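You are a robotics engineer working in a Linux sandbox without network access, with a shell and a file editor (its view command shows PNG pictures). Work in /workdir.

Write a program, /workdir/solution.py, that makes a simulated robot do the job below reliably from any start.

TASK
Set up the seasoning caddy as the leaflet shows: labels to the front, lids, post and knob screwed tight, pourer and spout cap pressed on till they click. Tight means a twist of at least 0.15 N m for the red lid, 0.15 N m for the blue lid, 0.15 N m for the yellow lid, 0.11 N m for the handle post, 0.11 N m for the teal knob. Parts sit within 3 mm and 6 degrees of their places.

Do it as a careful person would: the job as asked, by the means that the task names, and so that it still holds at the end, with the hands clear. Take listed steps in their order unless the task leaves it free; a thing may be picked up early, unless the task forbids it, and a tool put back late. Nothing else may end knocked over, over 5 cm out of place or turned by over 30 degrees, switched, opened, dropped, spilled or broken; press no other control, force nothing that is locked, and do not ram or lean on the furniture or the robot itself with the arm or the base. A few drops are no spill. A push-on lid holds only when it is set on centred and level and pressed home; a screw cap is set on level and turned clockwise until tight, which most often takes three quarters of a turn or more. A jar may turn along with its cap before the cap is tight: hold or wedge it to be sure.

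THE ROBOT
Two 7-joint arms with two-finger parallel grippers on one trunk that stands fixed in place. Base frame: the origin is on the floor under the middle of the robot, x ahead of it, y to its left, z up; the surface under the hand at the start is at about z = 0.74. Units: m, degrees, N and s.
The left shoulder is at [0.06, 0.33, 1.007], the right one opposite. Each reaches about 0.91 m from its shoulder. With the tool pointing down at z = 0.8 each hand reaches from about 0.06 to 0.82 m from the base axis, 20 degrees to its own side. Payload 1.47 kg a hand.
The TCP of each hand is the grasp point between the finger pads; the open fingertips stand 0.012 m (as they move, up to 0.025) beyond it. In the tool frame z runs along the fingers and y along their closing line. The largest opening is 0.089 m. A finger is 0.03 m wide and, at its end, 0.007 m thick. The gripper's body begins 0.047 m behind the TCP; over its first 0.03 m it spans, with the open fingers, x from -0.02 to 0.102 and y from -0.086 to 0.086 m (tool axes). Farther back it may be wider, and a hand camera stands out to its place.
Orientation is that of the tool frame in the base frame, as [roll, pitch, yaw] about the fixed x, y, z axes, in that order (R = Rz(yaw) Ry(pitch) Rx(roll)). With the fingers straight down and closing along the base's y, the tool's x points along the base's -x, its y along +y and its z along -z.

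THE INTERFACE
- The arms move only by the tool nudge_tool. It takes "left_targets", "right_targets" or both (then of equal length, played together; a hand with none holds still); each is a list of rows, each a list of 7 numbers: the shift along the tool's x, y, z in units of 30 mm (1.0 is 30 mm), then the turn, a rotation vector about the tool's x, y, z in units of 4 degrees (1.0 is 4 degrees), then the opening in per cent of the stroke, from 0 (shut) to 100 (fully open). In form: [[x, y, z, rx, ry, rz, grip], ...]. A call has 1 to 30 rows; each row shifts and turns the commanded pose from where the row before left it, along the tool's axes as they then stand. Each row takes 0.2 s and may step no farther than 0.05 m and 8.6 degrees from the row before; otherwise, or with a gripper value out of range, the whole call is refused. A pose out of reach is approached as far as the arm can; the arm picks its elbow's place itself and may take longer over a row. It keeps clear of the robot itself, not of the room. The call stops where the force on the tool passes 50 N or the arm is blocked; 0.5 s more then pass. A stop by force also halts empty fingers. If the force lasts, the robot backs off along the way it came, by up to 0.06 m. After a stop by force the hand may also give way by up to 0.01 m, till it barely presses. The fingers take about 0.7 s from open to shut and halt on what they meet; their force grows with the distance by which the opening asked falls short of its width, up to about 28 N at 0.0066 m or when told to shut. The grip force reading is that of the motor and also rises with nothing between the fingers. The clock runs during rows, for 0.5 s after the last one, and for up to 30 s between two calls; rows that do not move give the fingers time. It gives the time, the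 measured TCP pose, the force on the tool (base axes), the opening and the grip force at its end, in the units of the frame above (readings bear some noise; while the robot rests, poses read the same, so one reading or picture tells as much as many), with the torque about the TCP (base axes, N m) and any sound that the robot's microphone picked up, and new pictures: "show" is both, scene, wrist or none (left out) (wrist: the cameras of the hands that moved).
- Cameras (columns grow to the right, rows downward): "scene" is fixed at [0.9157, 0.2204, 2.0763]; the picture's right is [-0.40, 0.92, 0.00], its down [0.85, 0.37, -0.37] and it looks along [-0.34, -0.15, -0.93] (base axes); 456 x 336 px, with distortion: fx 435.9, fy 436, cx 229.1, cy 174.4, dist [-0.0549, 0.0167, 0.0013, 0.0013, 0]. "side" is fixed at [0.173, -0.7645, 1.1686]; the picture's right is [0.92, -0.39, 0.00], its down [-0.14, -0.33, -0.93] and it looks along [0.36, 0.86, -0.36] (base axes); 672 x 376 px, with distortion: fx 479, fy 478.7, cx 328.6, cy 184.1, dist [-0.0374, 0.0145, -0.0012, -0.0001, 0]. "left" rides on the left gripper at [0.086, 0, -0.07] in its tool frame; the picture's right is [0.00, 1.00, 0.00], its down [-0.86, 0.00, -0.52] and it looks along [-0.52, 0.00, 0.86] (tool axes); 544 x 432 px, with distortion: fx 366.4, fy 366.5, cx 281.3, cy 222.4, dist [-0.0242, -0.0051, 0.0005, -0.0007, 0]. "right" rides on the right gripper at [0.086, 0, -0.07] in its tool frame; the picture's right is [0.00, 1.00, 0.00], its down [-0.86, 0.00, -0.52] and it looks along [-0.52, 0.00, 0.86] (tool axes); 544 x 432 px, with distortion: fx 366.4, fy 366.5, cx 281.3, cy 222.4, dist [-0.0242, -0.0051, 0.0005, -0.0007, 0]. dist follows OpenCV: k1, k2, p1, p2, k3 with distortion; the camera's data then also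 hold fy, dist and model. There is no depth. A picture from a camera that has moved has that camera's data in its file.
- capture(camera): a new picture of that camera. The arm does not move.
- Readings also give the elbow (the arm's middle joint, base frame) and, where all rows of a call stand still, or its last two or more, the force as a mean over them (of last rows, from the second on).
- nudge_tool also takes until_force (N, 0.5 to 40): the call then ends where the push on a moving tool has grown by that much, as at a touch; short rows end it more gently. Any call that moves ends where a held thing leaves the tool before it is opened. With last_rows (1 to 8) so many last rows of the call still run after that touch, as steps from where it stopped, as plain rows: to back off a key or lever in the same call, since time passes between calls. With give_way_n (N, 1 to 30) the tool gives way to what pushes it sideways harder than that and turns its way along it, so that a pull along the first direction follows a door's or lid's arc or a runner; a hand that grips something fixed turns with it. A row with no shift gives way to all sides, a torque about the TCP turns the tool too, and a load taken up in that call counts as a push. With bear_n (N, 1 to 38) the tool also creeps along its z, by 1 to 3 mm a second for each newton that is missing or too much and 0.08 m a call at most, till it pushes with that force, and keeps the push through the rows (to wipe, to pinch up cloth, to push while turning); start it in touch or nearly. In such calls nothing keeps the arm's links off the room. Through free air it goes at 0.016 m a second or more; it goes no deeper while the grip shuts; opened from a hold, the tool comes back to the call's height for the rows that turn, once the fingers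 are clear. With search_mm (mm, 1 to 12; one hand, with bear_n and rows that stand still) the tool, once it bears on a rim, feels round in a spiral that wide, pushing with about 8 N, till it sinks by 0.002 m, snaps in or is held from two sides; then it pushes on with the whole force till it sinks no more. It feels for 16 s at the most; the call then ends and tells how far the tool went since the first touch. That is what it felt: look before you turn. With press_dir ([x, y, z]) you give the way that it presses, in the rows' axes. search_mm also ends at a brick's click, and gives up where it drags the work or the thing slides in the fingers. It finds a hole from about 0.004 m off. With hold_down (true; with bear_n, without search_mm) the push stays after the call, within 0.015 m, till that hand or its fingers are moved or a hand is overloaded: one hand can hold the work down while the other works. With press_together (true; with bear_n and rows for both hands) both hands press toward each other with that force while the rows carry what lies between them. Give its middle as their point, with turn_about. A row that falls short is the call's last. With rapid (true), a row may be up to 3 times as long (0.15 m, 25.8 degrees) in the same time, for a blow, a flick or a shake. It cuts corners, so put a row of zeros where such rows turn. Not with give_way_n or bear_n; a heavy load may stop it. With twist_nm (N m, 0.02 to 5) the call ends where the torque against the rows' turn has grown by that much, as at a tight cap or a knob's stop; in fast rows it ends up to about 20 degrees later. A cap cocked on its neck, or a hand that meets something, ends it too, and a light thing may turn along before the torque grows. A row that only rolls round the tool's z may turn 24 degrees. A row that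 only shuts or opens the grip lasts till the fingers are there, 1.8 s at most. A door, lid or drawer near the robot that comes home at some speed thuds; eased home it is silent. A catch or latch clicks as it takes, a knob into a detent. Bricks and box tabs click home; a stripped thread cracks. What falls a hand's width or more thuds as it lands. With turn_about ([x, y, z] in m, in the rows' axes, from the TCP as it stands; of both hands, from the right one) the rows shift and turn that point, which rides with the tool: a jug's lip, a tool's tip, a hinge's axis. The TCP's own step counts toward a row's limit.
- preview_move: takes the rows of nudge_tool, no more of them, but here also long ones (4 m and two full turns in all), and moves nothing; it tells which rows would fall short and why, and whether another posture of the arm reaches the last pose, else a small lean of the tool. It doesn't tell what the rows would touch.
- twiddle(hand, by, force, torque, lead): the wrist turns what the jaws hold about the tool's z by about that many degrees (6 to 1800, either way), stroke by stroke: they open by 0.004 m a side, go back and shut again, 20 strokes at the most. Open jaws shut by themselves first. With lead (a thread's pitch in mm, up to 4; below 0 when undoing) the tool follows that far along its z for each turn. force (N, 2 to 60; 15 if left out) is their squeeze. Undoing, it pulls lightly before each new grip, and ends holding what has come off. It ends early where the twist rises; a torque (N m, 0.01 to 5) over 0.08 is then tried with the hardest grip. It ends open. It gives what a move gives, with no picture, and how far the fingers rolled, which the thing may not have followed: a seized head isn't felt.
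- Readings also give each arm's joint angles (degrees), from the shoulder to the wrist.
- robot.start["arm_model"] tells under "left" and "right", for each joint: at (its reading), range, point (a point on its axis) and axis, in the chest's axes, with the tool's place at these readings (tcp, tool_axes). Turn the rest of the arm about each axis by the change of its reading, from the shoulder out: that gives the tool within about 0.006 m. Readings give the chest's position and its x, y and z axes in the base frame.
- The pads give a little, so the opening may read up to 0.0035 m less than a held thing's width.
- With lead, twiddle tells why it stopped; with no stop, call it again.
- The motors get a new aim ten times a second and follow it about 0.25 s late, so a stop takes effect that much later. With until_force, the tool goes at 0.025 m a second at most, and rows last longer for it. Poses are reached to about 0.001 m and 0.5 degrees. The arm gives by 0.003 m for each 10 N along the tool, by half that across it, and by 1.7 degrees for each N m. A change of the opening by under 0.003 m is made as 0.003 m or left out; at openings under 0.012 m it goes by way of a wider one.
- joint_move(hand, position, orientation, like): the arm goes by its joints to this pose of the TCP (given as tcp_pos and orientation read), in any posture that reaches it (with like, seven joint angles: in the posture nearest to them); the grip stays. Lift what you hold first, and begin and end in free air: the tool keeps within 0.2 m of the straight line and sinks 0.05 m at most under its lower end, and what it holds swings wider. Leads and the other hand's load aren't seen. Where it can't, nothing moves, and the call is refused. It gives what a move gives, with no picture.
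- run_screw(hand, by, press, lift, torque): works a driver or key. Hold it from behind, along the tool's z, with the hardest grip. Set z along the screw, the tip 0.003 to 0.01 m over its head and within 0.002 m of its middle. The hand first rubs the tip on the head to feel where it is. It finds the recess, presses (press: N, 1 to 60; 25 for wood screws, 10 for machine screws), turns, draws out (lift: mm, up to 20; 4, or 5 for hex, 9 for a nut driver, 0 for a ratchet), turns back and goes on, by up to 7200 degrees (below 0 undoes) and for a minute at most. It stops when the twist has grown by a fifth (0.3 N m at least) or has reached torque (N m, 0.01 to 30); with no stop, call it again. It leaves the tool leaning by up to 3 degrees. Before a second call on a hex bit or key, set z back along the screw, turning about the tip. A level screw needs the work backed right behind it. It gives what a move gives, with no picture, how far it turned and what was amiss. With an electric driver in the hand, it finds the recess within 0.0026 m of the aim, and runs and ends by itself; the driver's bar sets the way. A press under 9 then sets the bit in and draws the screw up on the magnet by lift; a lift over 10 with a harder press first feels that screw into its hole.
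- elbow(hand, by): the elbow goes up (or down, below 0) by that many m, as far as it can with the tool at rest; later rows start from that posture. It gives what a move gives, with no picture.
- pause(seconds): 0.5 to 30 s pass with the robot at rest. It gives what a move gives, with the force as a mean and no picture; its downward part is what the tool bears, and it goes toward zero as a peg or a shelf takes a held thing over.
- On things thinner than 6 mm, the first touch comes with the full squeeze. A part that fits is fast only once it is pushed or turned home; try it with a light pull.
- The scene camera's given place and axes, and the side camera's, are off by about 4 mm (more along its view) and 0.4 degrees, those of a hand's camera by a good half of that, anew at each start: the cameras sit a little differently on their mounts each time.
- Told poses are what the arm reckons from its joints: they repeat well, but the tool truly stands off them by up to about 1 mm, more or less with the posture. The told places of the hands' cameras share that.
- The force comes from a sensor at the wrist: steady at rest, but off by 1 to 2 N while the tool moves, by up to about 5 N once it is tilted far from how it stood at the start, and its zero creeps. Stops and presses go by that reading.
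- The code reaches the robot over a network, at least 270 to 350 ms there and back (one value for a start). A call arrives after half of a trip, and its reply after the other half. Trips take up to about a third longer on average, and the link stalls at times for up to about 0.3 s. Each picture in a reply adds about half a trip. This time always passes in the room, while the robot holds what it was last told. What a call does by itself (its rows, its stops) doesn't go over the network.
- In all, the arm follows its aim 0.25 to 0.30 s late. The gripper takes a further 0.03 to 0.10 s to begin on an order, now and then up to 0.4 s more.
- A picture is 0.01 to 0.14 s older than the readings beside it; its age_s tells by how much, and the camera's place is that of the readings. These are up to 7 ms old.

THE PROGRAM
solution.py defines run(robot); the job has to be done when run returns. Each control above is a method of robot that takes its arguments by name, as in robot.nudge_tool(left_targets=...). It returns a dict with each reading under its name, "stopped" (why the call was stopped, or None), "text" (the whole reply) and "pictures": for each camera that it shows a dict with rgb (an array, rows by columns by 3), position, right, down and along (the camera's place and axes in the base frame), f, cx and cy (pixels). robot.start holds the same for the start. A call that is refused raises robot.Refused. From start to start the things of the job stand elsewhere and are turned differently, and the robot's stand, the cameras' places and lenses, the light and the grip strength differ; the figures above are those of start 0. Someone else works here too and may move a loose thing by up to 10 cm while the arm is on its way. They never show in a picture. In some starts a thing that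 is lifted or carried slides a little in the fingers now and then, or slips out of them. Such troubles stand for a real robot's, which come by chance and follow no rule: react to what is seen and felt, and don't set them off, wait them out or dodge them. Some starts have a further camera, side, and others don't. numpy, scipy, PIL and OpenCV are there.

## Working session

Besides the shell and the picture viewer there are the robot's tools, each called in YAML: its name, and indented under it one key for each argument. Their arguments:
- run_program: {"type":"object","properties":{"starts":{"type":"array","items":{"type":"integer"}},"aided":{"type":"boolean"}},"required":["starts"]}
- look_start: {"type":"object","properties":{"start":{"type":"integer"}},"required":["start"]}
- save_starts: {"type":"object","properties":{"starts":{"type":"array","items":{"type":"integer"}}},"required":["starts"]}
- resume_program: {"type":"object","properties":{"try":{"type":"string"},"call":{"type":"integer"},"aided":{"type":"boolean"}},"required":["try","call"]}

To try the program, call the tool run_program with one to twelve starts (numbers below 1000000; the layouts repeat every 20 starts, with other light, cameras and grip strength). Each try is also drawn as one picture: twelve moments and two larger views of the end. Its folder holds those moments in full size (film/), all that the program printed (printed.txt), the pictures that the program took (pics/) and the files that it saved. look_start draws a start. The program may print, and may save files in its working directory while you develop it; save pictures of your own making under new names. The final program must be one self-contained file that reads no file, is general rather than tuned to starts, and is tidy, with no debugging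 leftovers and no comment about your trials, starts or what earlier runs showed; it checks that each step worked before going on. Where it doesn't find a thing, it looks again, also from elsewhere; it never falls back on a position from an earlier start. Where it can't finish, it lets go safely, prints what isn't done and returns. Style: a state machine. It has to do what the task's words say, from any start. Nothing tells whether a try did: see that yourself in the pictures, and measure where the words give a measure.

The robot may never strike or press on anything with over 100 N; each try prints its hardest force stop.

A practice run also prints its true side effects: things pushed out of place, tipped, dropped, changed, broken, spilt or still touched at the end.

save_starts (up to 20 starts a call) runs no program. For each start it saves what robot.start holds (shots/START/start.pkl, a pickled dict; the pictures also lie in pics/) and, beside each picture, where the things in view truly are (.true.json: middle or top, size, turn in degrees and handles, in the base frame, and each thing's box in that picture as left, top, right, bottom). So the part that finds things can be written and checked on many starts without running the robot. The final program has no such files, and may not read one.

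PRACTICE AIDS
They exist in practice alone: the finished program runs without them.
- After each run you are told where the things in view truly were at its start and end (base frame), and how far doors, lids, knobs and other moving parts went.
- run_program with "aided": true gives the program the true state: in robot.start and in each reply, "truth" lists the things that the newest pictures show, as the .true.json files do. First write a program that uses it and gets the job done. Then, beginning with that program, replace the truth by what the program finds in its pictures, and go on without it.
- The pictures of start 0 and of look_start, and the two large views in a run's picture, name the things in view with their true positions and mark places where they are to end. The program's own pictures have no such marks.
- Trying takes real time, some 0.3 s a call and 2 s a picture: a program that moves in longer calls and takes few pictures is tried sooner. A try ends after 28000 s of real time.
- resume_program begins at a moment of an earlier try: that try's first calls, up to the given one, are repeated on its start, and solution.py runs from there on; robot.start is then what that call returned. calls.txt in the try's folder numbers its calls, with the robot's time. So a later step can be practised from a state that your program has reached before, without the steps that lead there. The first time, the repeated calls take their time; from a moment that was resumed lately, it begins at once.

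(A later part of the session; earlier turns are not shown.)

```bash
cd /workdir && cat dev/p4_vision.py dev/p5_scene.py
```

```text
TINT = np.array([[1, -1, 0], [0, -1, 1], [1 / 3, 1 / 3, 1 / 3]], np.float32)
CAMERA_PLACE = np.array([0.086, 0, -0.07])
# Straight pieces of a wide open finger's outline as the camera sees it, in mm along the tool's axes.
FINGER_OUTLINE = np.array([[(12.0, 44.4, 11.15), (-8.0, 44.4, 11.15)], [(-13.9, 44.4, 7.0), (-13.9, 44.4, -9.0)],
                           [(15.0, 48.0, 11.75), (15.0, 51.5, 11.75)], [(15.0, 52.45, 11.0), (15.0, 52.45, -1.0)],
                           [(15.0, 53.4, -7.0), (15.0, 53.4, -16.0)]])


def sample(image, uv):
    """The picture's values at any array of pixel places."""
    flat = np.resize(uv.reshape(-1, 2).astype(np.float32), (uv.size // 1024 + 1, 512, 2))
    values = cv2.remap(image, flat, None, cv2.INTER_LINEAR, borderMode=cv2.BORDER_REPLICATE)
    return values.reshape(-1, *image.shape[2:])[:uv.size // 2].reshape(*uv.shape[:-1], *image.shape[2:])


def table_in(image, hue, widths):
    """The table's hue in a picture, sought from a guess, with a coarse map of tints and of where it shows."""
    small = cv2.resize(np.log(image + 8) @ TINT.T, None, fx=0.125, fy=0.125, interpolation=cv2.INTER_AREA)
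    rough = np.abs(small[..., 2] - cv2.medianBlur(small[..., 2], 5))
    for width in widths:
        weight = np.exp(-np.sum((small[..., :2] - hue) ** 2, axis=2) / (2 * width ** 2) - (rough / 0.04) ** 2)
        weight = np.float32(weight * (small[..., 2] > 3.9) + 1e-9)
        hue = np.average(small[..., :2].reshape(-1, 2), axis=0, weights=weight.ravel())
    return hue, small, weight


def tints(image, hue):
    """Redness, blueness and brightness of each pixel against the table round it, on a log scale."""
    _, small, weight = table_in(image, hue, (0.03,))
    table = np.r_[hue, np.average(small[..., 2], weights=weight)]
    for blur, amount in ((10, [0.02, 0.02, 1e-3]), (3, [0.3, 0.3, 0.02])):
        table = (cv2.GaussianBlur(weight[..., None] * small, (0, 0), blur) + amount * table) / (
            cv2.GaussianBlur(weight, (0, 0), blur)[..., None] + amount)
    return np.log(image + 8) @ TINT.T - cv2.resize(np.float32(table), image.shape[1::-1])


def likeness(tint, colour):
    """How well tints fit a colour, from 0 to 1; cameras differ in how strong they make it."""
    hue, (darkest, brightest) = np.array(COLOURS[colour][:2], np.float32), COLOURS[colour][2:]
    strength = np.clip(tint[..., :2] @ hue / (hue @ hue + 1e-9), 0.55, 1.4)
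    spread = 0.03 + 0.12 * np.linalg.norm(hue)
    off = np.maximum(np.maximum(darkest - tint[..., 2], tint[..., 2] - brightest), 0) / 0.15
    like = np.exp(-0.5 * (np.sum((tint[..., :2] - strength[..., None] * hue) ** 2, axis=-1) / spread ** 2 + off ** 2))
    return like if colour == "table" else like * (1 - likeness(tint, "table"))


def twisted(T, twist):
    """A pose shifted, and turned about its own origin, along the base's axes."""
    return pose(T[:3, 3] + twist[:3], Rotation.from_rotvec(twist[3:]).as_matrix() @ T[:3, :3])


def aimed(eye, target, yaw):
    """A tool pose, turned as near to `yaw` as it can be, whose camera sees a target from this place."""
    R = pointing_down(yaw)
    ray, wanted = R @ unit([-0.42, 0, 1]), unit(target - eye)
    axis = unit(np.cross(ray, wanted))
    R = turn(axis, angle_about(axis, ray, wanted)) @ R
    return pose(eye - R @ CAMERA_PLACE, R)


def told_mount(picture, tool):
    axes = Rotation.from_matrix(np.array([picture["right"], picture["down"], picture["along"]]).T)
    return np.linalg.solve(tool, pose(picture["position"], axes.as_matrix()))


class Camera:
    """What is known of a hand's camera: its mount on the tool, and the hue that it gives the table."""

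    def __init__(self, picture, tool):
        self.mount, self.hue = told_mount(picture, tool), np.array([0.07, -0.16])

    def calibrate(self, views):
        """Takes both from views over the table with the fingers wide open, and gives these views anew."""
        told = np.array([told_mount(view.picture, view.tool) for view in views])
        self.mount = pose(told[:, :3, 3].mean(axis=0), Rotation.from_matrix(told[:, :3, :3]).mean().as_matrix())
        self.hue = np.median([table_in(view.image, self.hue, (0.08, 0.05, 0.03, 0.03))[0] for view in views], axis=0)
        view = View(views[0].picture, pose(), views[0].opening, self)
        view.image = np.mean([view.image for view in views], axis=0)
        ends = np.vstack([FINGER_OUTLINE, FINGER_OUTLINE * [1, -1, 1]]) / 1000
        points = np.linspace(ends[:, 0], ends[:, 1], 10).reshape(-1, 3)
        tangents = np.tile(unit(ends[:, 1] - ends[:, 0]), (10, 1))
        free = np.diag([0.008, 0.006, 0.008, 0.004, 0.004, 0.004])
        seen_at, support = fit(lambda T: [Outline(view, T, points, tangents)], pose(), free)
        if support > 0.5:
            self.mount = np.linalg.solve(seen_at, self.mount)
        return [View(view.picture, view.tool, view.opening, self) for view in views]


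class View:
    """A picture of a hand's camera, with the tool's pose and the fingers' opening."""

    def __init__(self, picture, tool, opening, camera):
        self.picture, self.tool, self.opening = picture, tool, opening
        self.frame = tool @ camera.mount
        self.eye = self.frame[:3, 3]
        self.focus = np.array([picture["f"], picture.get("fy", picture["f"])])
        self.centre = np.array([picture["cx"], picture["cy"]])
        self.lens = picture.get("dist", np.zeros(5))
        self.image = cv2.GaussianBlur(picture["rgb"].astype(np.float32), (0, 0), 0.7)
        self.size = np.array(self.image.shape[1::-1])
        self.tint = tints(self.image, camera.hue)
        self.likeness = functools.lru_cache(maxsize=2)(functools.partial(likeness, self.tint))
        self.drawn = None, None

    def project(self, points):
        local = inward(self.frame, points)
        x, y = np.moveaxis(np.clip(local[..., :2] / np.maximum(local[..., 2:], 1e-3), -1.5, 1.5), -1, 0)
        k1, k2, p1, p2, k3 = self.lens
        r = x * x + y * y
        scale = 1 + r * (k1 + r * (k2 + r * k3)) + 2 * p1 * y + 2 * p2 * x
        return np.stack([x * scale + p2 * r, y * scale + p1 * r], -1) * self.focus + self.centre

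    def frames(self, uv, border=3):
        return ((uv > border) & (uv < self.size - 1 - border)).all(axis=-1)

    def depths(self, things):
        """For each pixel, the distance beyond which the fingers or one of these things hide everything."""
        state = [thing.pose.tobytes() for thing in things]
        if self.drawn[0] == state:
            return self.drawn[1]
        depth = np.full(self.size[::-1], np.inf, np.float32)
        self.drawn = state, depth
        parts = [(np.linalg.norm(wire - self.eye, axis=1).max(), wire)
                 for shape, T in [(gripper(self.opening), self.tool)] + [(t.shape, t.pose) for t in things]
                 for wire in (outward(T, prism.wire) for prism in shape.in_sight)]
        for far, wire in sorted(parts, key=lambda part: -part[0]):
            hull = cv2.convexHull(np.rint(self.project(wire)).astype(np.int32))
            cv2.fillConvexPoly(depth, hull, float(far))
            cv2.polylines(depth, [hull], True, float(far), 7)
        return depth

    def pixels(self, points):
        """Each point's row and column, and whether it is in the picture."""
        uv = self.project(points)
        column, row = np.moveaxis(np.clip(np.rint(uv), 0, self.size - 1).astype(int), -1, 0)
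        return (row, column), self.frames(uv)

    def plainly_shows(self, points, things):
        """Each point's pixel, and whether the point lies before the fingers and all of these things."""
        at, inside = self.pixels(points)
        return at, inside & (self.depths(things)[at] > np.linalg.norm(points - self.eye, axis=-1))

    def shows(self, points, shape, T, others):
        """Which of a placed shape's points are in the picture and hidden by nothing."""
        seen = self.frames(self.project(points))
        way = outward(T, shape.middle) - self.eye
        for other, at, grown in [(shape, T, -0.0004), (gripper(self.opening), self.tool, 0.002)] + [
                (thing.shape, thing.pose, 0.002) for thing in others]:
            middle = outward(at, other.middle) - self.eye
            aside = middle - way * np.clip(middle @ way / (way @ way), 0, 1)
            if not seen.any() or np.linalg.norm(aside) > shape.radius + other.radius:
                continue
            eye, local = inward(at, self.eye), inward(at, points)
            for prism in other.in_sight:
                seen &= ~prism.hides(eye, local, grown)
        return seen


class Outline:
    """Edges that a body at T should show in a view, and how they move in it with the body."""

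    def __init__(self, view, T, points, tangents):
        self.view, self.points = view, outward(T, points)
        self.uv = view.project(self.points)
        slopes = (view.project(self.points[:, None] + 1e-4 * np.eye(3)) - self.uv[:, None]) / 1e-4
        along = np.einsum("ni,nij->nj", tangents @ T[:3, :3].T, slopes)
        self.normals = unit(along[:, ::-1] * [1, -1])
        self.push = np.einsum("nij,nj->ni", slopes, self.normals)
        self.motion = np.c_[self.push, np.cross(self.points - T[:3, 3], self.push)]
        self.length = np.minimum(np.linalg.norm(along, axis=1) * EDGE_SPACING / 2.5, 1)

    def contrast(self, reach):
        """The steps in colour across each edge, every half pixel to `reach` pixels either side."""
        offsets = np.arange(-2 * reach - 1, 2 * reach + 2) / 2
        line = sample(self.view.image, self.uv[:, None] + offsets[:, None] * self.normals[:, None])
        middle = line[:, 2 * reach - 3:2 * reach + 6].mean(axis=(1, 2))
        return np.linalg.norm(line[:, 2:] - line[:, :-2], axis=2) / (middle[:, None] + 25)

    def offsets(self, reach):
        """How many pixels away the nearest clear edge lies, and how clear it is, from 0 to 1."""
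        step = self.contrast(reach + 1)
        before, here, after = step[:, :-2], step[:, 1:-1], step[:, 2:]
        places = np.arange(-2 * reach - 1, 2 * reach + 2) / 2 + 0.25 * (after - before) / np.maximum(
            2 * here - before - after, 1e-6)
        clear = np.where((here >= before) & (here > after), here ** 2 / (here ** 2 + FAINT ** 2), 0)
        best = np.argmax(clear * np.sqrt(here) / (1 + (places / reach) ** 2), axis=1)[:, None]
        return np.clip(np.take_along_axis(places, best, 1)[:, 0], -9, 9), np.take_along_axis(clear, best, 1)[:, 0]

    def measure(self, reach=2):
        """The offsets, and the weight that each deserves."""
        offsets, clear = self.offsets(reach)
        return offsets, self.length * clear / (1 + (offsets / (0.45 * reach)) ** 2) ** 2


def outlines(shape, T, views, others):
    found = []
    for view in views:
        if view.frames(view.project(outward(T, shape.middle)), -1500 * shape.radius):
            eye = inward(T, view.eye)
            points, tangents = (np.vstack(a) for a in zip(*(p.edge_points(eye) for p in shape.prisms if p.edges)))
            seen = view.shows(outward(T, points), shape, T, others)
            if seen.any():
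                found.append(Outline(view, T, points[seen], tangents[seen]))
    return found


def fit(outlines_at, T, free):
    """Moves a body till its edges lie on those seen. `free` holds the twists by which it may be off at most.

    Gives the pose and the share of its edges that the pictures bear out."""
    found = outlines_at(T)
    if not found:
        return T, 0.0
    motion = np.vstack([o.motion for o in found]) @ free.T
    spans = np.abs(motion).max(axis=0)
    reach = int(min(spans.sum(), 60)) + 3
    step = np.vstack([np.sqrt(np.minimum(o.contrast(reach), 0.4)) * o.length[:, None] for o in found])
    pitch = max(1.0, (np.prod(2 * spans[spans > 3] + 1) / 6000) ** (1 / max(np.sum(spans > 3), 1)))
    grid = np.stack(np.meshgrid(*(np.linspace(-1, 1, 2 * math.ceil(s / pitch) + 1) if s > 3 else 0.0
                                  for s in spans)), -1)
    grid, some = grid.reshape(-1, len(free)), np.arange(0, len(step), 1 + len(step) // 500)
    columns = np.clip(np.rint(2 * (grid @ motion[some].T + reach)), 0, 4 * reach).astype(int)
    amount = grid[np.argmax(step[some, columns].sum(axis=1) * (1 - 0.02 * dot(grid, grid)))]
    for reach in (4, 3, 2, 2):
        found = outlines_at(twisted(T, amount @ free))
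        if not found:
            return T, 0.0
        motion = np.vstack([o.motion for o in found]) @ free.T
        offsets, weights = (np.concatenate(a) for a in zip(*(o.measure(reach) for o in found)))
        amount = amount + np.linalg.solve((motion.T * weights) @ motion + np.eye(len(free)),
                                          (motion.T * weights) @ offsets - amount)
    return twisted(T, amount @ free), weights.sum() / max(sum(o.length.sum() for o in found), 12)


def on_table(shift, degrees=0.0):
    """The twists of a thing that stays on the table."""
    return np.diag([shift, shift, 0, 0, 0, math.radians(degrees)])[[0, 1, 5] if degrees else [0, 1]]


def agreement(shape, T, views, others):
    """How well the pictures show a placed shape's colours, from 0 to 1, and how many times over they show it."""
    shares, shown = [], []
    for prism, points, normals in shape.paint:
        points, total, like = outward(T, points), 0.0, 0.0
        for view in views:
            facing = dot(normals @ T[:3, :3].T, unit(view.eye - points))
            weight = facing * (facing > 0.2) * view.shows(points, shape, T, others)
            like += weight @ likeness(sample(view.tint, view.project(points)), prism.colour)
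            total += weight.sum()
        if total > 1:
            shares.append(like / total)
        shown.append(total / len(points))
    return np.mean(shares) if shares else 0.0, np.mean(shown)


def colour_layers(shape, rest):
    """Level cuts through a resting shape: colour, height, points inside and points just outside."""
    layers = []
    for prism, points, normals in shape.paint:
        wire, top = outward(rest, prism.wire), outward(rest, points[normals @ rest[2, :3] > 0.6])
        hull = cv2.convexHull(wire[:, :2].astype(np.float32))[:, 0]
        rim = np.linspace(hull, np.roll(hull, 1, axis=0), 4).reshape(-1, 2)
        centre = (hull.min(axis=0) + hull.max(axis=0)) / 2
        around = rim + 0.007 * unit(rim - centre)
        if len(top) > 2:
            layers.append((prism.colour, top[:, 2].mean(), top[:, :2], around))
        for z in np.arange(wire[:, 2].min() + 0.015, wire[:, 2].max() - 0.025, 0.04):
            layers.append((prism.colour, z, centre + 0.7 * (rim - centre), around))
    return layers


def likely_places(kind, rest, views, others, low, high, count):
    """The poses on the table between two corners at which a kind's colours show best from above."""
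    cell, shape = 0.003, SHAPES[kind]
    rest = pose([*-outward(rest, shape.middle)[:2], 0]) @ rest
    margin = math.ceil(shape.radius / cell) + 4
    xs, ys = (np.arange(a - margin * cell, b + margin * cell, cell) for a, b in zip(low, high))
    layers, maps = colour_layers(shape, rest), []
    for colour, z, _, _ in layers:
        grid = np.stack(np.broadcast_arrays(xs[:, None], ys, z), -1)
        maps.append(colour_map(colour, grid, views, others))
    period = PERIODS.get(kind, 1) if rest[2, 2] > 0.5 else 360
    yaws, scores = np.arange(0.0, period, np.clip(0.6 / shape.radius, 3, 15)), []
    for yaw in yaws:
        score = 0.0
        for like, (_, _, inside, around) in zip(maps, layers):
            kernel = np.zeros((2 * margin + 1,) * 2, np.float32)
            for points, weight in ((inside, 1.0), (around, -0.8)):
                cells = np.rint(points @ turn(UP, yaw)[:2, :2].T / cell).astype(int) + margin
                np.add.at(kernel, tuple(cells.T), weight / len(points))
            score = score + cv2.filter2D(like, -1, kernel)
        scores.append(score[margin:-margin, margin:-margin] / len(layers))
    best, places = np.max(scores, axis=0), []
    while len(places) < count and best.max() > 0.08:
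        i, j = np.unravel_index(best.argmax(), best.shape)
        yaw = yaws[np.argmax([score[i, j] for score in scores])]
        places.append((best[i, j], standing([xs[i + margin], ys[j + margin], 0], yaw) @ rest))
        best[max(i - 7, 0):i + 8, max(j - 7, 0):j + 8] = 0
    return places


def colour_map(colour, points, views, others):
    """How much each point shows a colour, over the views that have it in plain sight."""
    like, seen = 0.0, 0.5
    for view in views:
        at, free = view.plainly_shows(points, others)
        like, seen = like + free * view.likeness(colour)[at], seen + free
    return np.float32(like / seen)


def sight(kind, T, views, others, free):
    """Fits a kind to the pictures near a pose. Gives the pose, and how well they bear it out, from 0 to 1."""
    shape = SHAPES[kind]
    T, support = fit(lambda at: outlines(shape, at, views, others), T, free)
    return T, math.sqrt(support * agreement(shape, T, views, others)[0])


def table_round(thing, views, others):
    """The share of the ground round a thing that looks like the table."""
    outline = outward(thing.pose, thing.shape.wire[::7]) * [1, 1, 0] + TABLE * UP
    away = unit((outline - thing.middle) * [1, 1, 0])
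    return colour_map("table", np.vstack([outline + 0.015 * away, outline + 0.04 * away]), views, others).mean()


def sightings(kind, leans, views, others, low, high, count):
    """The things of a kind that the pictures may show between two corners, each with a score."""
    turns = {**dict.fromkeys(POCKETS, (0, 30, 60)), "spoon": (0, 180)}.get(kind, (0,))
    for lean in leans:
        free = on_table(0.007, 3 if kind == "caddy" else 17 * (kind in PERIODS or lean % 180 > 0))
        for likely, T in likely_places(kind, resting(kind, lean), views, others, low, high, count):
            T, score = max((sight(kind, T @ standing([0, 0, 0], yaw), views, others, free)
                            for yaw in (turns if lean == 0 else (0,))), key=lambda found: found[1])
            thing = Thing(kind, T)
            score *= min(1, table_round(thing, views, others) / 0.3)
            if kind in CONTENTS and lean == 0:
                score *= 1.1 * math.exp(-contents_misfit(thing, kind, views, others) / 30)
            yield (likely * score ** 2) ** (1 / 3), thing


def contents_misfit(shaker, kind, views, others):
    """How far a shaker is from being of this kind, by what shows in its mouth and by its label's colour."""
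    points = outward(shaker.pose, 0.008 * heading(np.arange(0.0, 360.0, 30.0)) + 0.0858 * UP)
    tint, total = np.zeros(3), 1e-9
    for view in views:
        weight = view.shows(points, shaker.shape, shaker.pose, others) * unit(view.eye - points)[:, 2] ** 4
        tint, total = tint + weight @ sample(view.tint, view.project(points)), total + weight.sum()
    label = shaker.label_hue @ unit(COLOURS[POCKETS[kind][1]][:2])
    return np.sum(((tint / total - CONTENTS[kind]) / [0.03, 0.03, 0.1]) ** 2) - 100 * label


def side_of(bottle, number):
    """The middle of where a label would be on one of a bottle's sides, with y into the bottle."""
    return bottle.pose @ standing([0, 0, 0], 90 * number) @ pose([0, -0.0229, 0.043])


def read_label(bottle, views, others):
    """Notes on which of a bottle's sides the two coloured bars of its label show, and in what hue."""
    across, up = np.meshgrid(np.linspace(-0.011, 0.011, 6), np.linspace(-0.016, 0.016, 17))
    shades = np.array([[*unit(COLOURS[colour][:2]), -0.4] for _, colour in POCKETS.values()]).T
    for number, view in itertools.product(range(4), views):
        side = side_of(bottle, number)
        points = outward(side, np.stack([across, 0 * up, up], -1))
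        facing = -unit(inward(side, view.eye))[1]
        if facing > 0.2 and view.shows(points.reshape(-1, 3), bottle.shape, bottle.pose, others).mean() > 0.95:
            tint = sample(view.tint, view.project(points)).mean(axis=1)
            rows = tint @ shades
            bars = np.max(np.minimum(rows[:5].max(axis=0), rows[-5:].max(axis=0)) - rows[5:-5].min(axis=0))
            if bars > max(0.15, bottle.bars.max()):
                bottle.label_hue = max(tint[:, :2], key=np.linalg.norm)
            bottle.bars[number] = max(bottle.bars[number], bars)
            bottle.sights[number] = max(bottle.sights[number], facing)


def label_sides(bottle):
    """The numbers of the sides that may still bear the label, the likeliest first."""
    sides = sorted(range(4), key=lambda side: 0.1 * bottle.sights[side] - bottle.bars[side])
    if bottle.bars[sides[0]] > 0.08 + 2 * bottle.bars[sides[1:]].max():
        return sides[:1]
    return [side for side in sides if bottle.sights[side] < 0.4 or bottle.bars[side] > 0.08] or sides


def first_step(places, tint, size, otherwise):
    """The first of these places, one for each row of a map, at which the tint changes all along the row."""
    change = ndimage.uniform_filter1d(tint[3:] - tint[:-3], 15, axis=1)
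    steps = np.median(np.linalg.norm(change, axis=2), axis=1)
    first = np.argmax(steps > size)
    return places[first + steps[first:first + 5].argmax():][1:3].mean() if steps[first] > size else otherwise


class Scene:
    """What is known of the table: its front edge, the wall, the job's things and the relief of all else."""

    CELL = 0.01
    AXES = np.arange(0.1, 0.95, CELL), np.arange(-0.65, 0.75, CELL), TABLE + np.arange(CELL / 2, 0.28, CELL)
    VOXELS = np.stack(np.meshgrid(*AXES, indexing="ij"), -1)

    def __init__(self, wall):
        self.front, self.wall = self.AXES[0][0], wall
        self.things, self.decoys = [], []
        self.relief = np.full(self.VOXELS.shape[:2], self.VOXELS.shape[2])
        self.carve([])

    def of(self, kind):
        return [thing for thing in self.things if thing.kind == kind]

    def without(self, *things):
        return [thing for thing in self.things if thing not in things]

    def measure_table(self, views):
        """Finds the table's front edge, and its left one, along which the wall stands."""
        xs, ys = np.arange(0.15, 0.75, 0.002), np.arange(-0.3, 0.7, 0.002)
        points = np.stack(np.broadcast_arrays(xs[:, None], ys, TABLE), -1)
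        total, count = 0.0, 1e-6
        for view in views:
            at, seen = view.plainly_shows(points, [])
            total, count = total + seen[..., None] * view.tint[at], count + seen[..., None]
        top = total / count
        self.front = first_step(xs[xs < 0.45][::-1], top[xs < 0.45][::-1, ys < 0.4], 0.22, self.front)
        self.wall = first_step(ys[ys > 0.38], top[xs > self.front][:, ys > 0.38].swapaxes(0, 1), 0.09, self.wall)

    def carve(self, views):
        """Lowers the relief to where these views see the table, or one of the job's things, through it."""
        for view in views:
            standing_there = np.arange(self.VOXELS.shape[2]) < self.relief[..., None]
            points = self.VOXELS[standing_there]
            at, inside = view.pixels(points)
            patches = ndimage.label(cv2.medianBlur(view.likeness("table"), 5) > 0.4)[0]
            table = (patches[at] > 0) & (np.bincount(patches.ravel())[patches[at]] > 0.03 * patches.size)
            depth = view.depths(self.things)[at]
            standing_there[standing_there] = ~(inside & np.where(
                np.isfinite(depth), np.linalg.norm(points - view.eye, axis=1) < depth, table))
            self.relief = np.cumprod(standing_there, axis=2).sum(axis=2)
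        for thing in self.things:
            self.relief[thing.shape.distance(inward(thing.pose, self.VOXELS[:, :, 0])) < 0.01] = 0
        # What stands out of the relief is either low or leans back, as the leaflet does.
        height = self.relief * (self.AXES[0] > self.front + self.CELL)[:, None] * (self.AXES[1] < self.wall - self.CELL)
        for i in range(1, len(height)):
            height[i] = np.minimum(height[i], np.maximum(height[i - 1] + 2, 7))
        empty = np.arange(self.VOXELS.shape[2] + 10) >= height[..., None]
        self.room = (ndimage.distance_transform_edt(empty) - 0.5) * self.CELL

    def relief_gap(self, points):
        cells = (points - self.VOXELS[0, 0, 0]) / self.CELL
        return ndimage.map_coordinates(self.room, cells.T, order=1, mode="nearest")

    def gap(self, shape, T, others, within, walled=True):
        """The distance from a placed shape to the relief, these things and the wall, or `within` if larger."""
        points = outward(T, shape.wire)
        gap = min(within, self.relief_gap(points).min(), self.wall - points[:, 1].max() if walled else within)
        for thing in others:
            gap = shape.gap(T, thing.shape, thing.pose, gap)
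        return gap

    def find(self, kinds, views, low, high, toppled=False):
        """Looks for these things between two corners of the table, and gives those that it finds."""
        low, high = np.maximum(low, [self.front - 0.01, -0.5]), np.minimum(high, [0.8, self.wall - 0.01])
        missing, found = list(kinds), []
        for needed in (0.4, 0.36, 0.2):
            sought = ["caddy"] if "caddy" in missing and needed == 0.4 else missing
            spare = [kind for kind in CONTENTS if kind in missing]
            pool = [sighting for kind in set(sought) for sighting in sightings(
                kind, (0, 90) if toppled or kind == "cap" else (0,), views, self.things + self.decoys, low, high,
                sought.count(kind) + 2)]
            for score, thing in sorted(pool, key=lambda sighting: -sighting[0]):
                wanted = thing.kind if thing.kind in missing or thing.kind not in spare else next(
                    (kind for kind in spare if kind in missing), None)
                if score > needed and wanted in missing and not any(map(thing.overlaps, self.things + self.decoys)):
                    missing.remove(wanted)
                    found.append(thing)
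                    self.things.append(thing)
        self.name_shakers([thing for thing in found if thing.kind in CONTENTS], kinds, views)
        return found

    def name_shakers(self, shakers, kinds, views):
        """Gives these shakers those of the kinds that suit them best, taken together."""
        kinds = [kind for kind in kinds if kind in CONTENTS]
        misfits = {(shaker, kind): contents_misfit(shaker, kind, views, self.without(shaker))
                   for shaker in shakers for kind in kinds}
        names = min(itertools.permutations(kinds, len(shakers)), key=lambda order: sum(
            misfits[pair] for pair in zip(shakers, order)))
        for shaker, kind in zip(shakers, names):
            shaker.kind, shaker.shape = kind, SHAPES[kind]
```

```bash
cd /workdir && cat dev/p6_plan.py dev/p7_body.py dev/p8_steps.py
```

```text
# In mm: a kind's width between the pads, the height at which they meet it, and how far the fingertips go past that.
GRIPS = {**dict.fromkeys(CONTENTS, (45.9, 54, 13)), "cruet": (45.9, 64, 14), "sifter": (34.3, 13, 3),
         **dict.fromkeys(("red lid", "blue lid", "yellow lid"), (43.7, 14, 9)), "pourer": (31.6, 11, 7),
         "cap": (17.7, 13, 9), "post": (24.5, 110, 20), "knob": (42.2, 23, 19), "spoon": (27.5, 100, 10)}
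HOMES = {"left": pose([0.3, 0.3, 1.08], pointing_down(0)), "right": pose([0.27, -0.45, 1.08], pointing_down(0))}
WIDE = 0.0888

Stance = collections.namedtuple("Stance", "cost tool rise q")
Transfer = collections.namedtuple("Transfer", "cost hand opening pick goal")


def width_of(kind):
    return GRIPS[kind][0] / 1000


def fingertips(opening):
    """How far the fingertips stand beyond the TCP."""
    return gripper(opening).high[2]


def turns_of(kind):
    """The directions about a thing's axis in which the camera may stand when a hand holds it."""
    return (90, 270) if kind == "spoon" else range(0, 360, PERIODS.get(kind, 30))


def grasps(kind):
    """The tool poses, in a thing's frame, that hold it from above, each with a cost, the cheapest first."""
    width, height, depth = np.array(GRIPS[kind]) / 1000
    found = []
    for pitch, aside in itertools.product((0, 10, -10, 20, -20, 30, -30, 45, -45, 60, -60), (0, 0.011, -0.011)):
        lean = math.radians(abs(pitch))
        past = max(depth * math.cos(lean) - 0.01 * math.sin(lean), 0.0045) if pitch else depth
        pad = pose([-aside, 0, past - fingertips(width)])
        found.append((abs(pitch) / 12 + 200 * abs(aside), pose(height * UP, pointing_down(0, pitch)) @ pad))
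    return sorted(found, key=lambda grasp: grasp[0])


def between(start, end, step, degrees=8.0):
    """Poses along the straight way from one to another, the last included."""
    shift, twist = end[:3, 3] - start[:3, 3], rotvec(end[:3, :3] @ start[:3, :3].T)
    count = max(1, math.ceil(np.linalg.norm(shift) / step), math.ceil(np.degrees(np.linalg.norm(twist)) / degrees))
    return [twisted(start, np.r_[shift, twist] * (i + 1) / count) for i in range(count)]


class Planner:
    """Finds grasps, postures and ways that keep an arm clear of all that the scene holds."""

    def __init__(self, body, scene):
        self.body, self.arms, self.scene = body, body.arms, scene

    def arm_gaps(self, hand, q):
        """For each posture, how near the arm's links come to the wall, the relief, the things or the other arm."""
        other, radii = HANDS[hand == "left"], Arm.BALLS[:, 4]
        balls = self.arms[hand].balls(q)
        gaps = np.minimum(self.scene.wall - balls[..., 1], self.scene.relief_gap(balls.reshape(-1, 3)).reshape(len(q), -1))
        if (balls[..., 2] - radii).min() < TABLE + 0.22:
            gaps = np.min([gaps, balls[..., 2] - TABLE] + [
                thing.shape.distance(inward(thing.pose, balls)) for thing in self.scene.things], axis=0)
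        idle = self.arms[other].balls(self.body.homes[other][None])[0]
        apart = (np.linalg.norm(balls[:, :, None] - idle, axis=-1) - radii - 0.03).min(axis=2)
        return (np.minimum(gaps, apart) - radii).min(axis=1)

    def hand_gap(self, hand, tool, opening, others, within):
        shape = gripper(opening)
        points = outward(tool, shape.wire)
        pillar = np.linalg.norm((points - self.arms[hand].shoulder)[:, :2], axis=1).min() - 0.085
        table = 3 * (points[:, 2].min() - TABLE)
        return self.scene.gap(shape, tool, others, min(within, pillar, table))

    def glides(self, hand, q, corners):
        """The postures in which the arm follows straight ways through these tool poses, or None if it can't."""
        arm = self.arms[hand]
        poses = [T for ends in zip([arm.tool_at(q)] + corners, corners) for T in between(*ends, 0.02)]
        way = arm.follow(q, poses)
        if way is None or arm.room(way).min() < min(4, arm.room(q).min() - 0.5) or way[:, 3].min() < min(34, q[3] - 0.5):
            return None
        gaps = self.arm_gaps(hand, np.vstack([q, way]))
        return way if gaps.min() > min(0.008, gaps[0] - 0.002) else None

    def stance(self, hand, tool, opening, others, rises=(0.0,)):
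        """The best way for an arm to take this tool pose and to hover over it by one of the rises, or None."""
        arm = self.arms[hand]
        across = -tool[1, 3] * np.sign(arm.shoulder[1])
        if tool[2, 2] > -0.4 or across > 0.22 or np.linalg.norm(tool[:3, 3] - arm.shoulder) > 0.9:
            return None
        q, lean = arm.postures(tool[:3, 3], tool[:3, :3])
        gap = self.hand_gap(hand, tool, opening, others, 0.015) if len(q) else 0
        if gap < 0.0025:
            return None
        gaps = self.arm_gaps(hand, q)
        costs = ((lean / 40) ** 2 + np.sum(np.maximum(1 - arm.room(q) / 25, 0) ** 2, axis=1) * 3
                 + np.maximum(1 - gaps / 0.06, 0) ** 2 * 4 + np.maximum(60 - q[:, 3], 0) / 15
                 + np.maximum(1 - np.abs(q[:, 5]) / 25, 0) * 3 + (np.abs(q[:, [0, 2, 4]]) / 200).sum(axis=1)
                 + (1 - gap / 0.015) ** 2 * 3 + 8 * max(across, 0) + 1e3 * (gaps < 0.01))
        best = costs.argmin()
        for number, rise in enumerate(rises if costs[best] < 1e3 else ()):
            way = self.glides(hand, q[best], [raised(tool, rise)])
            if way is not None and all(self.hand_gap(hand, T, opening, others, 0.003) > 0.002
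                                       for T in between(tool, raised(tool, rise), 0.03)):
                return Stance(costs[best] + number, tool, rise, way[-1])
        return None

    def stances(self, hand, tools, opening, others, rises=(0.0,)):
        """Those of the tool poses that an arm can take, the best first."""
        now = self.body.joints(hand)
        found = filter(None, (self.stance(hand, tool, opening, others, rises) for tool in tools))
        return sorted(found, key=lambda stance: stance.cost + np.abs(stance.q - now).max() / 600)

    def is_clear(self, hand, way, opening, load, margin, swung):
        """Whether the hand and its load keep a margin through these postures. Swung ones also count the wall."""
        others = self.scene.without(load and load[0])
        for q in way:
            tool = self.arms[hand].tool_at(q)
            if self.hand_gap(hand, tool, opening, others, margin) < margin:
                return False
            if load and self.scene.gap(load[0].shape, tool @ load[1], others, margin, swung) < margin:
                return False
        return True

    def escapes(self, hand, q, level, opening, load):
        """Straight ways from a posture up to a level: their cost, their corners and the posture at the end."""
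        tool = self.arms[hand].tool_at(q)
        rise = max(level - tool[2, 3], 0)
        back = unit(([0.42, 0.3 * self.arms[hand].shoulder[1], 0] - tool[:3, 3]) * [1, 1, 0])
        found = []
        for cost, upright, away in ((0, 1, 0), (1, 1, 0.12), (2, 0.4, 0.12), (3, 0, 0.12)):
            corners = [raised(tool, upright * rise), pose(tool[:3, 3] + rise * UP + away * back, tool[:3, :3])]
            way = self.glides(hand, q, corners)
            if way is not None and (not away or self.is_clear(hand, way[1:], opening, load, 0.002, False)):
                found.append((cost, corners, way[-1]))
        return found

    def swing(self, hand, start, end, opening, load):
        """The postures at which to halt on a move by the joints, or None if that move isn't clear."""
        way = np.linspace(start, end, 2 + int(np.max(np.abs(end - start) / [2, 2, 2, 2, 4, 4, 8])))
        gaps = self.arm_gaps(hand, way)
        order = np.argsort(np.arange(len(way)) * 0.618 % 1)
        if gaps.min() < min(0.02, gaps[[0, -1]].min() - 0.003) or not self.is_clear(
                hand, way[order], opening, load, 0.02, True):
            return None
        points, halts, first = self.arms[hand].forward(way)[0], [], 0
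        for last in range(2, len(way)):
            part = points[first:last + 1]
            if np.linalg.norm(part - np.linspace(part[0], part[-1], len(part)), axis=1).max() > 0.1 or (
                    part[:, 2].min() < part[[0, -1], 2].min() - 0.025):
                first = last - 1
                halts.append(way[first])
        return halts + [end]

    def route(self, hand, start, end, opening, load=None):
        """A low way between two postures: corners to rise through, postures to swing through, corners to sink through.

        A load is the thing held, with its pose in the tool's frame."""
        heights = self.arms[hand].forward(np.array([start, end]))[0][:, 2]
        for level in heights.max() + np.array([0, 0.025, 0.05, 0.08, 0.12, 0.17, 0.24]):
            pairs = itertools.product(*(self.escapes(hand, q, level, opening, load) for q in (start, end)))
            for (_, up, first), (_, down, last) in sorted(pairs, key=lambda pair: pair[0][0] + pair[1][0]):
                halts = self.swing(hand, first, last, opening, load)
                if halts:
                    return up, halts, [down[0], self.arms[hand].tool_at(end)]
        return None

    def lookouts(self, target, eyes):
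        """Hands and stances, the best first, whose camera sees a point from one of these places."""
        found = []
        for hand, eye in itertools.product(HANDS, eyes):
            tools = [aimed(eye, target, yaw) for yaw in range(0, 360, 45)]
            found += [(stance.cost + 4 * (1 + stance.tool[2, 2]), hand, stance)
                      for stance in self.stances(hand, tools, WIDE, self.scene.things)]
        return [entry[1:] for entry in sorted(found, key=lambda entry: entry[0])]

    def picks(self, hand, thing, grasp, turns):
        """The openings and stances, the best first, in which a hand can take a thing with this grasp."""
        top = outward(thing.pose, thing.shape.wire)[:, 2].max()
        tools = [tool for tool in (thing.pose @ standing([0, 0, 0], yaw) @ grasp for yaw in turns)
                 if abs(tool[2, 1]) < 0.2]
        for play in (0.018, 0.009) if tools else ():
            opening = width_of(thing.kind) + play
            over = top - outward(tools[0], gripper(opening).wire)[:, 2].min()
            stances = self.stances(hand, tools, opening, self.scene.without(thing), (over + 0.03, over + 0.012))
            if stances:
                return [(opening, stance._replace(cost=stance.cost + 1.5 * (play < 0.01))) for stance in stances]
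        return []

    def places(self, hand, thing, hold, goal, sunk):
        """The stances, the best first, that set a held thing at its goal, into which it sinks that far."""
        turns = (0,) if thing.kind in PERIODS else turns_of(thing.kind)
        tools = [goal @ standing([0, 0, 0], yaw) @ np.linalg.inv(hold) for yaw in turns]
        return self.stances(hand, tools, width_of(thing.kind) + 0.009, self.scene.without(thing),
                            (sunk + 0.03, sunk + 0.018, sunk + 0.008))

    def transfer(self, thing, goal, sunk, coaxial):
        """The best way to take a thing and set it at its goal in one go, or None."""
        kind, best = thing.kind, None
        groups = [[yaw] for yaw in turns_of(kind)] if kind in PERIODS else [turns_of(kind)]
        for (cost, grasp), hand, turns in itertools.product(grasps(kind)[:1 if coaxial else None], HANDS, groups):
            if best and best.cost < cost + 1:
                break
            for opening, pick in self.picks(hand, thing, grasp, turns)[:1]:
                hold = np.linalg.solve(pick.tool, thing.pose)
                for place in self.places(hand, thing, hold, goal, sunk)[:1]:
                    total = cost + pick.cost + place.cost
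                    if (best is None or total < best.cost) and self.route(
                            hand, pick.q, place.q, width_of(kind), (thing, hold)):
                        best = Transfer(total, hand, opening, pick, goal)
        return best

    def free_spots(self, thing):
        """Places on the table with much room round them, near its middle, the best first."""
        points = Scene.VOXELS[::2, ::2, 1].reshape(-1, 3)
        room = np.min([self.scene.relief_gap(points), points[:, 0] - self.scene.front, self.scene.wall - points[:, 1] - 0.05] + [
            other.shape.distance(inward(other.pose, points)) for other in self.scene.without(thing)], axis=0)
        costs = np.linalg.norm((points[:, :2] - [0.42, 0]) * [1.5, 1], axis=1) - 5 * np.minimum(room, 0.08) + (room < 0.045)
        spots = []
        while len(spots) < 6 and costs.min() < 0.5:
            spots.append(points[costs.argmin()] * [1, 1, 0])
            costs[np.linalg.norm(points[:, :2] - spots[-1][:2], axis=1) < 0.07] = 1
        return spots

    def relay(self, thing, goal, sunk, coaxial):
        """A way to stand a thing on a free spot from which it can go to its goal in one go, or None."""
        stood = thing.pose
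        for spot, yaw in itertools.product(self.free_spots(thing), (0, 45, 90, 135) if thing.kind in PERIODS else (0,)):
            there = standing(spot + TABLE * UP, yaw_of(goal) + yaw)
            thing.pose = there
            onward = self.transfer(thing, goal, sunk, coaxial)
            thing.pose = stood
            found = onward and self.transfer(thing, there, 0.0, False)
            if found:
                return found
        return None


class Trouble(Exception):
    """A move didn't go as it should."""


class Body:
    """The robot's two arms: their latest readings, and the simple things that they do."""

    def __init__(self, robot):
        self.robot, self.state = robot, robot.start
        self.arms = {hand: Arm(robot.start, hand) for hand in HANDS}
        self.grips = {hand: 100 * min(1.0, self.opening(hand) / WIDE) for hand in HANDS}
        self.cameras = {hand: Camera(robot.start["pictures"][hand], self.tool(hand)) for hand in HANDS}
        self.homes = {hand: self.home_joints(hand) for hand in HANDS}
        self.heard = ""

    def home_joints(self, hand):
        q, lean = self.arms[hand].postures(HOMES[hand][:3, 3], HOMES[hand][:3, :3])
        return q[np.argmin(np.abs(lean) + np.abs(q[:, [0, 2, 4]]).sum(axis=1) / 10)]

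    def tool(self, hand):
        R = Rotation.from_euler("xyz", self.state[f"{hand}_orientation"], degrees=True).as_matrix()
        return pose(self.state[f"{hand}_tcp_pos"], R)

    def joints(self, hand):
        return np.array(self.state[f"{hand}_joint angles"], float)

    def opening(self, hand):
        return self.state[f"{hand}_opening"]

    def force(self, hand):
        return np.array(self.state[f"{hand}_ft_force"])

    def twist(self, hand):
        return self.state[f"{hand}_moment"][2]

    def call(self, control, **arguments):
        """Gives why the call was stopped, or an empty text."""
        try:
            self.state = getattr(self.robot, control)(**arguments)
        except self.robot.Refused as refusal:
            raise Trouble(f"{control} was refused: {refusal}") from refusal
        self.heard += "".join(line for line in self.state["text"].splitlines() if line.startswith("heard"))
        return self.state["stopped"] or ""

    def nudge(self, hand, moves, **options):
        """Plays rows of shifts (m) and turns (radians) along the tool's axes. Gives why they were stopped."""
        rows = [[*(move[:3] / 0.03).tolist(), *(np.degrees(move[3:]) / 4).tolist(), self.grips[hand]] for move in moves]
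        for first in range(0, len(rows), 30):
            stopped = self.call("nudge_tool", **{f"{hand}_targets": rows[first:first + 30]}, **options)
            if stopped:
                return stopped
        return ""

    def hold_still(self, hand, rows, **options):
        return self.nudge(hand, np.zeros((rows, 6)), **options)

    def follow(self, hand, poses, **options):
        steps = [np.linalg.solve(a, b) for a, b in zip([self.tool(hand)] + poses, poses)]
        return self.nudge(hand, [np.r_[T[:3, 3], rotvec(T[:3, :3])] for T in steps], **options)

    def glide(self, hand, corners, step=0.02):
        """Goes straight through these tool poses, halting briefly at each."""
        poses, last = [], self.tool(hand)
        for corner in corners:
            if np.abs(corner - last).max() > 2e-4:
                poses, last = poses + between(last, corner, step) + [corner], corner
        stopped = self.follow(hand, poses)
        if stopped or np.linalg.norm((self.tool(hand) - last)[:3, 3]) > 0.005:
            raise Trouble(stopped or "the hand fell short of its aim")

    def swing(self, hand, q):
        tool = self.arms[hand].tool_at(q)
        angles = Rotation.from_matrix(tool[:3, :3]).as_euler("xyz", degrees=True)
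        stopped = self.call("joint_move", hand=hand, position=tool[:3, 3].tolist(), orientation=angles.tolist(),
                            like=q.tolist())
        if stopped:
            raise Trouble(stopped)

    def lower(self, hand, depth, gently_from=0.0, force=4.0):
        """Goes straight down by `depth`, slowly from some depth on, and tells whether a touch ended it."""
        start = self.tool(hand)
        slow, end = raised(start, -np.clip(gently_from, 0, depth)), raised(start, -depth)
        stopped = self.follow(hand, between(start, slow, 0.005) + between(slow, end, 0.002), until_force=force)
        if stopped and "as much as was asked" not in stopped:
            raise Trouble(stopped)
        return bool(stopped)

    def set_opening(self, hand, opening):
        grip = 100 * min(1.0, opening / WIDE)
        if abs(grip - self.grips[hand]) > 0.5 or abs(opening - self.opening(hand)) > 0.003:
            self.grips[hand] = grip
            self.hold_still(hand, 1)

    def look(self, hand):
        self.hold_still(hand, 1, show="wrist")
        return self.view(hand)

    def view(self, hand):
        return View(self.state["pictures"][hand], self.tool(hand), self.opening(hand), self.cameras[hand])


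class Step:
    """One part's place in the leaflet. Lengths are given in mm.

    `place` is where it ends on its base; it sinks `sunk` into that, and comes to `rest` that far above its
    place before it is screwed (at that `pitch`, to that `torque` in N m) or pressed on."""

    def __init__(self, kind, base, place, sunk, rest=0.0, pitch=None, torque=None, pressed=False):
        self.kind, self.base, self.pitch, self.torque, self.pressed = kind, base, pitch, torque, pressed
        self.place, self.sunk, self.rest = pose(np.array(place) / 1000), sunk / 1000, rest / 1000
        self.name = kind if base == "caddy" else f"{kind} on the {base}"


def leaflet():
    return [*(Step(kind, "caddy", (x, 0, 10), 20) for kind, (x, _) in POCKETS.items()),
            *(Step("sifter", shaker, (0, 0, 78), 8) for shaker in CONTENTS),
            *(Step(POCKETS[shaker][1] + " lid", shaker, (0, 0, 75), 20, 4.5, 4.0, 0.36) for shaker in CONTENTS),
            Step("pourer", "cruet", (0, 0, 100), 12, 1, pressed=True),
            Step("cap", "pourer", (0, 0, 24), 14, 2, pressed=True),
            Step("post", "caddy", (0, 20, 30), 14, 6, 1.25, 0.3),
            Step("knob", "post", (0, 0, 130), 12, 9, 1.25, 0.3),
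            Step("spoon", "caddy", (0, -34, 30), 28)]
```

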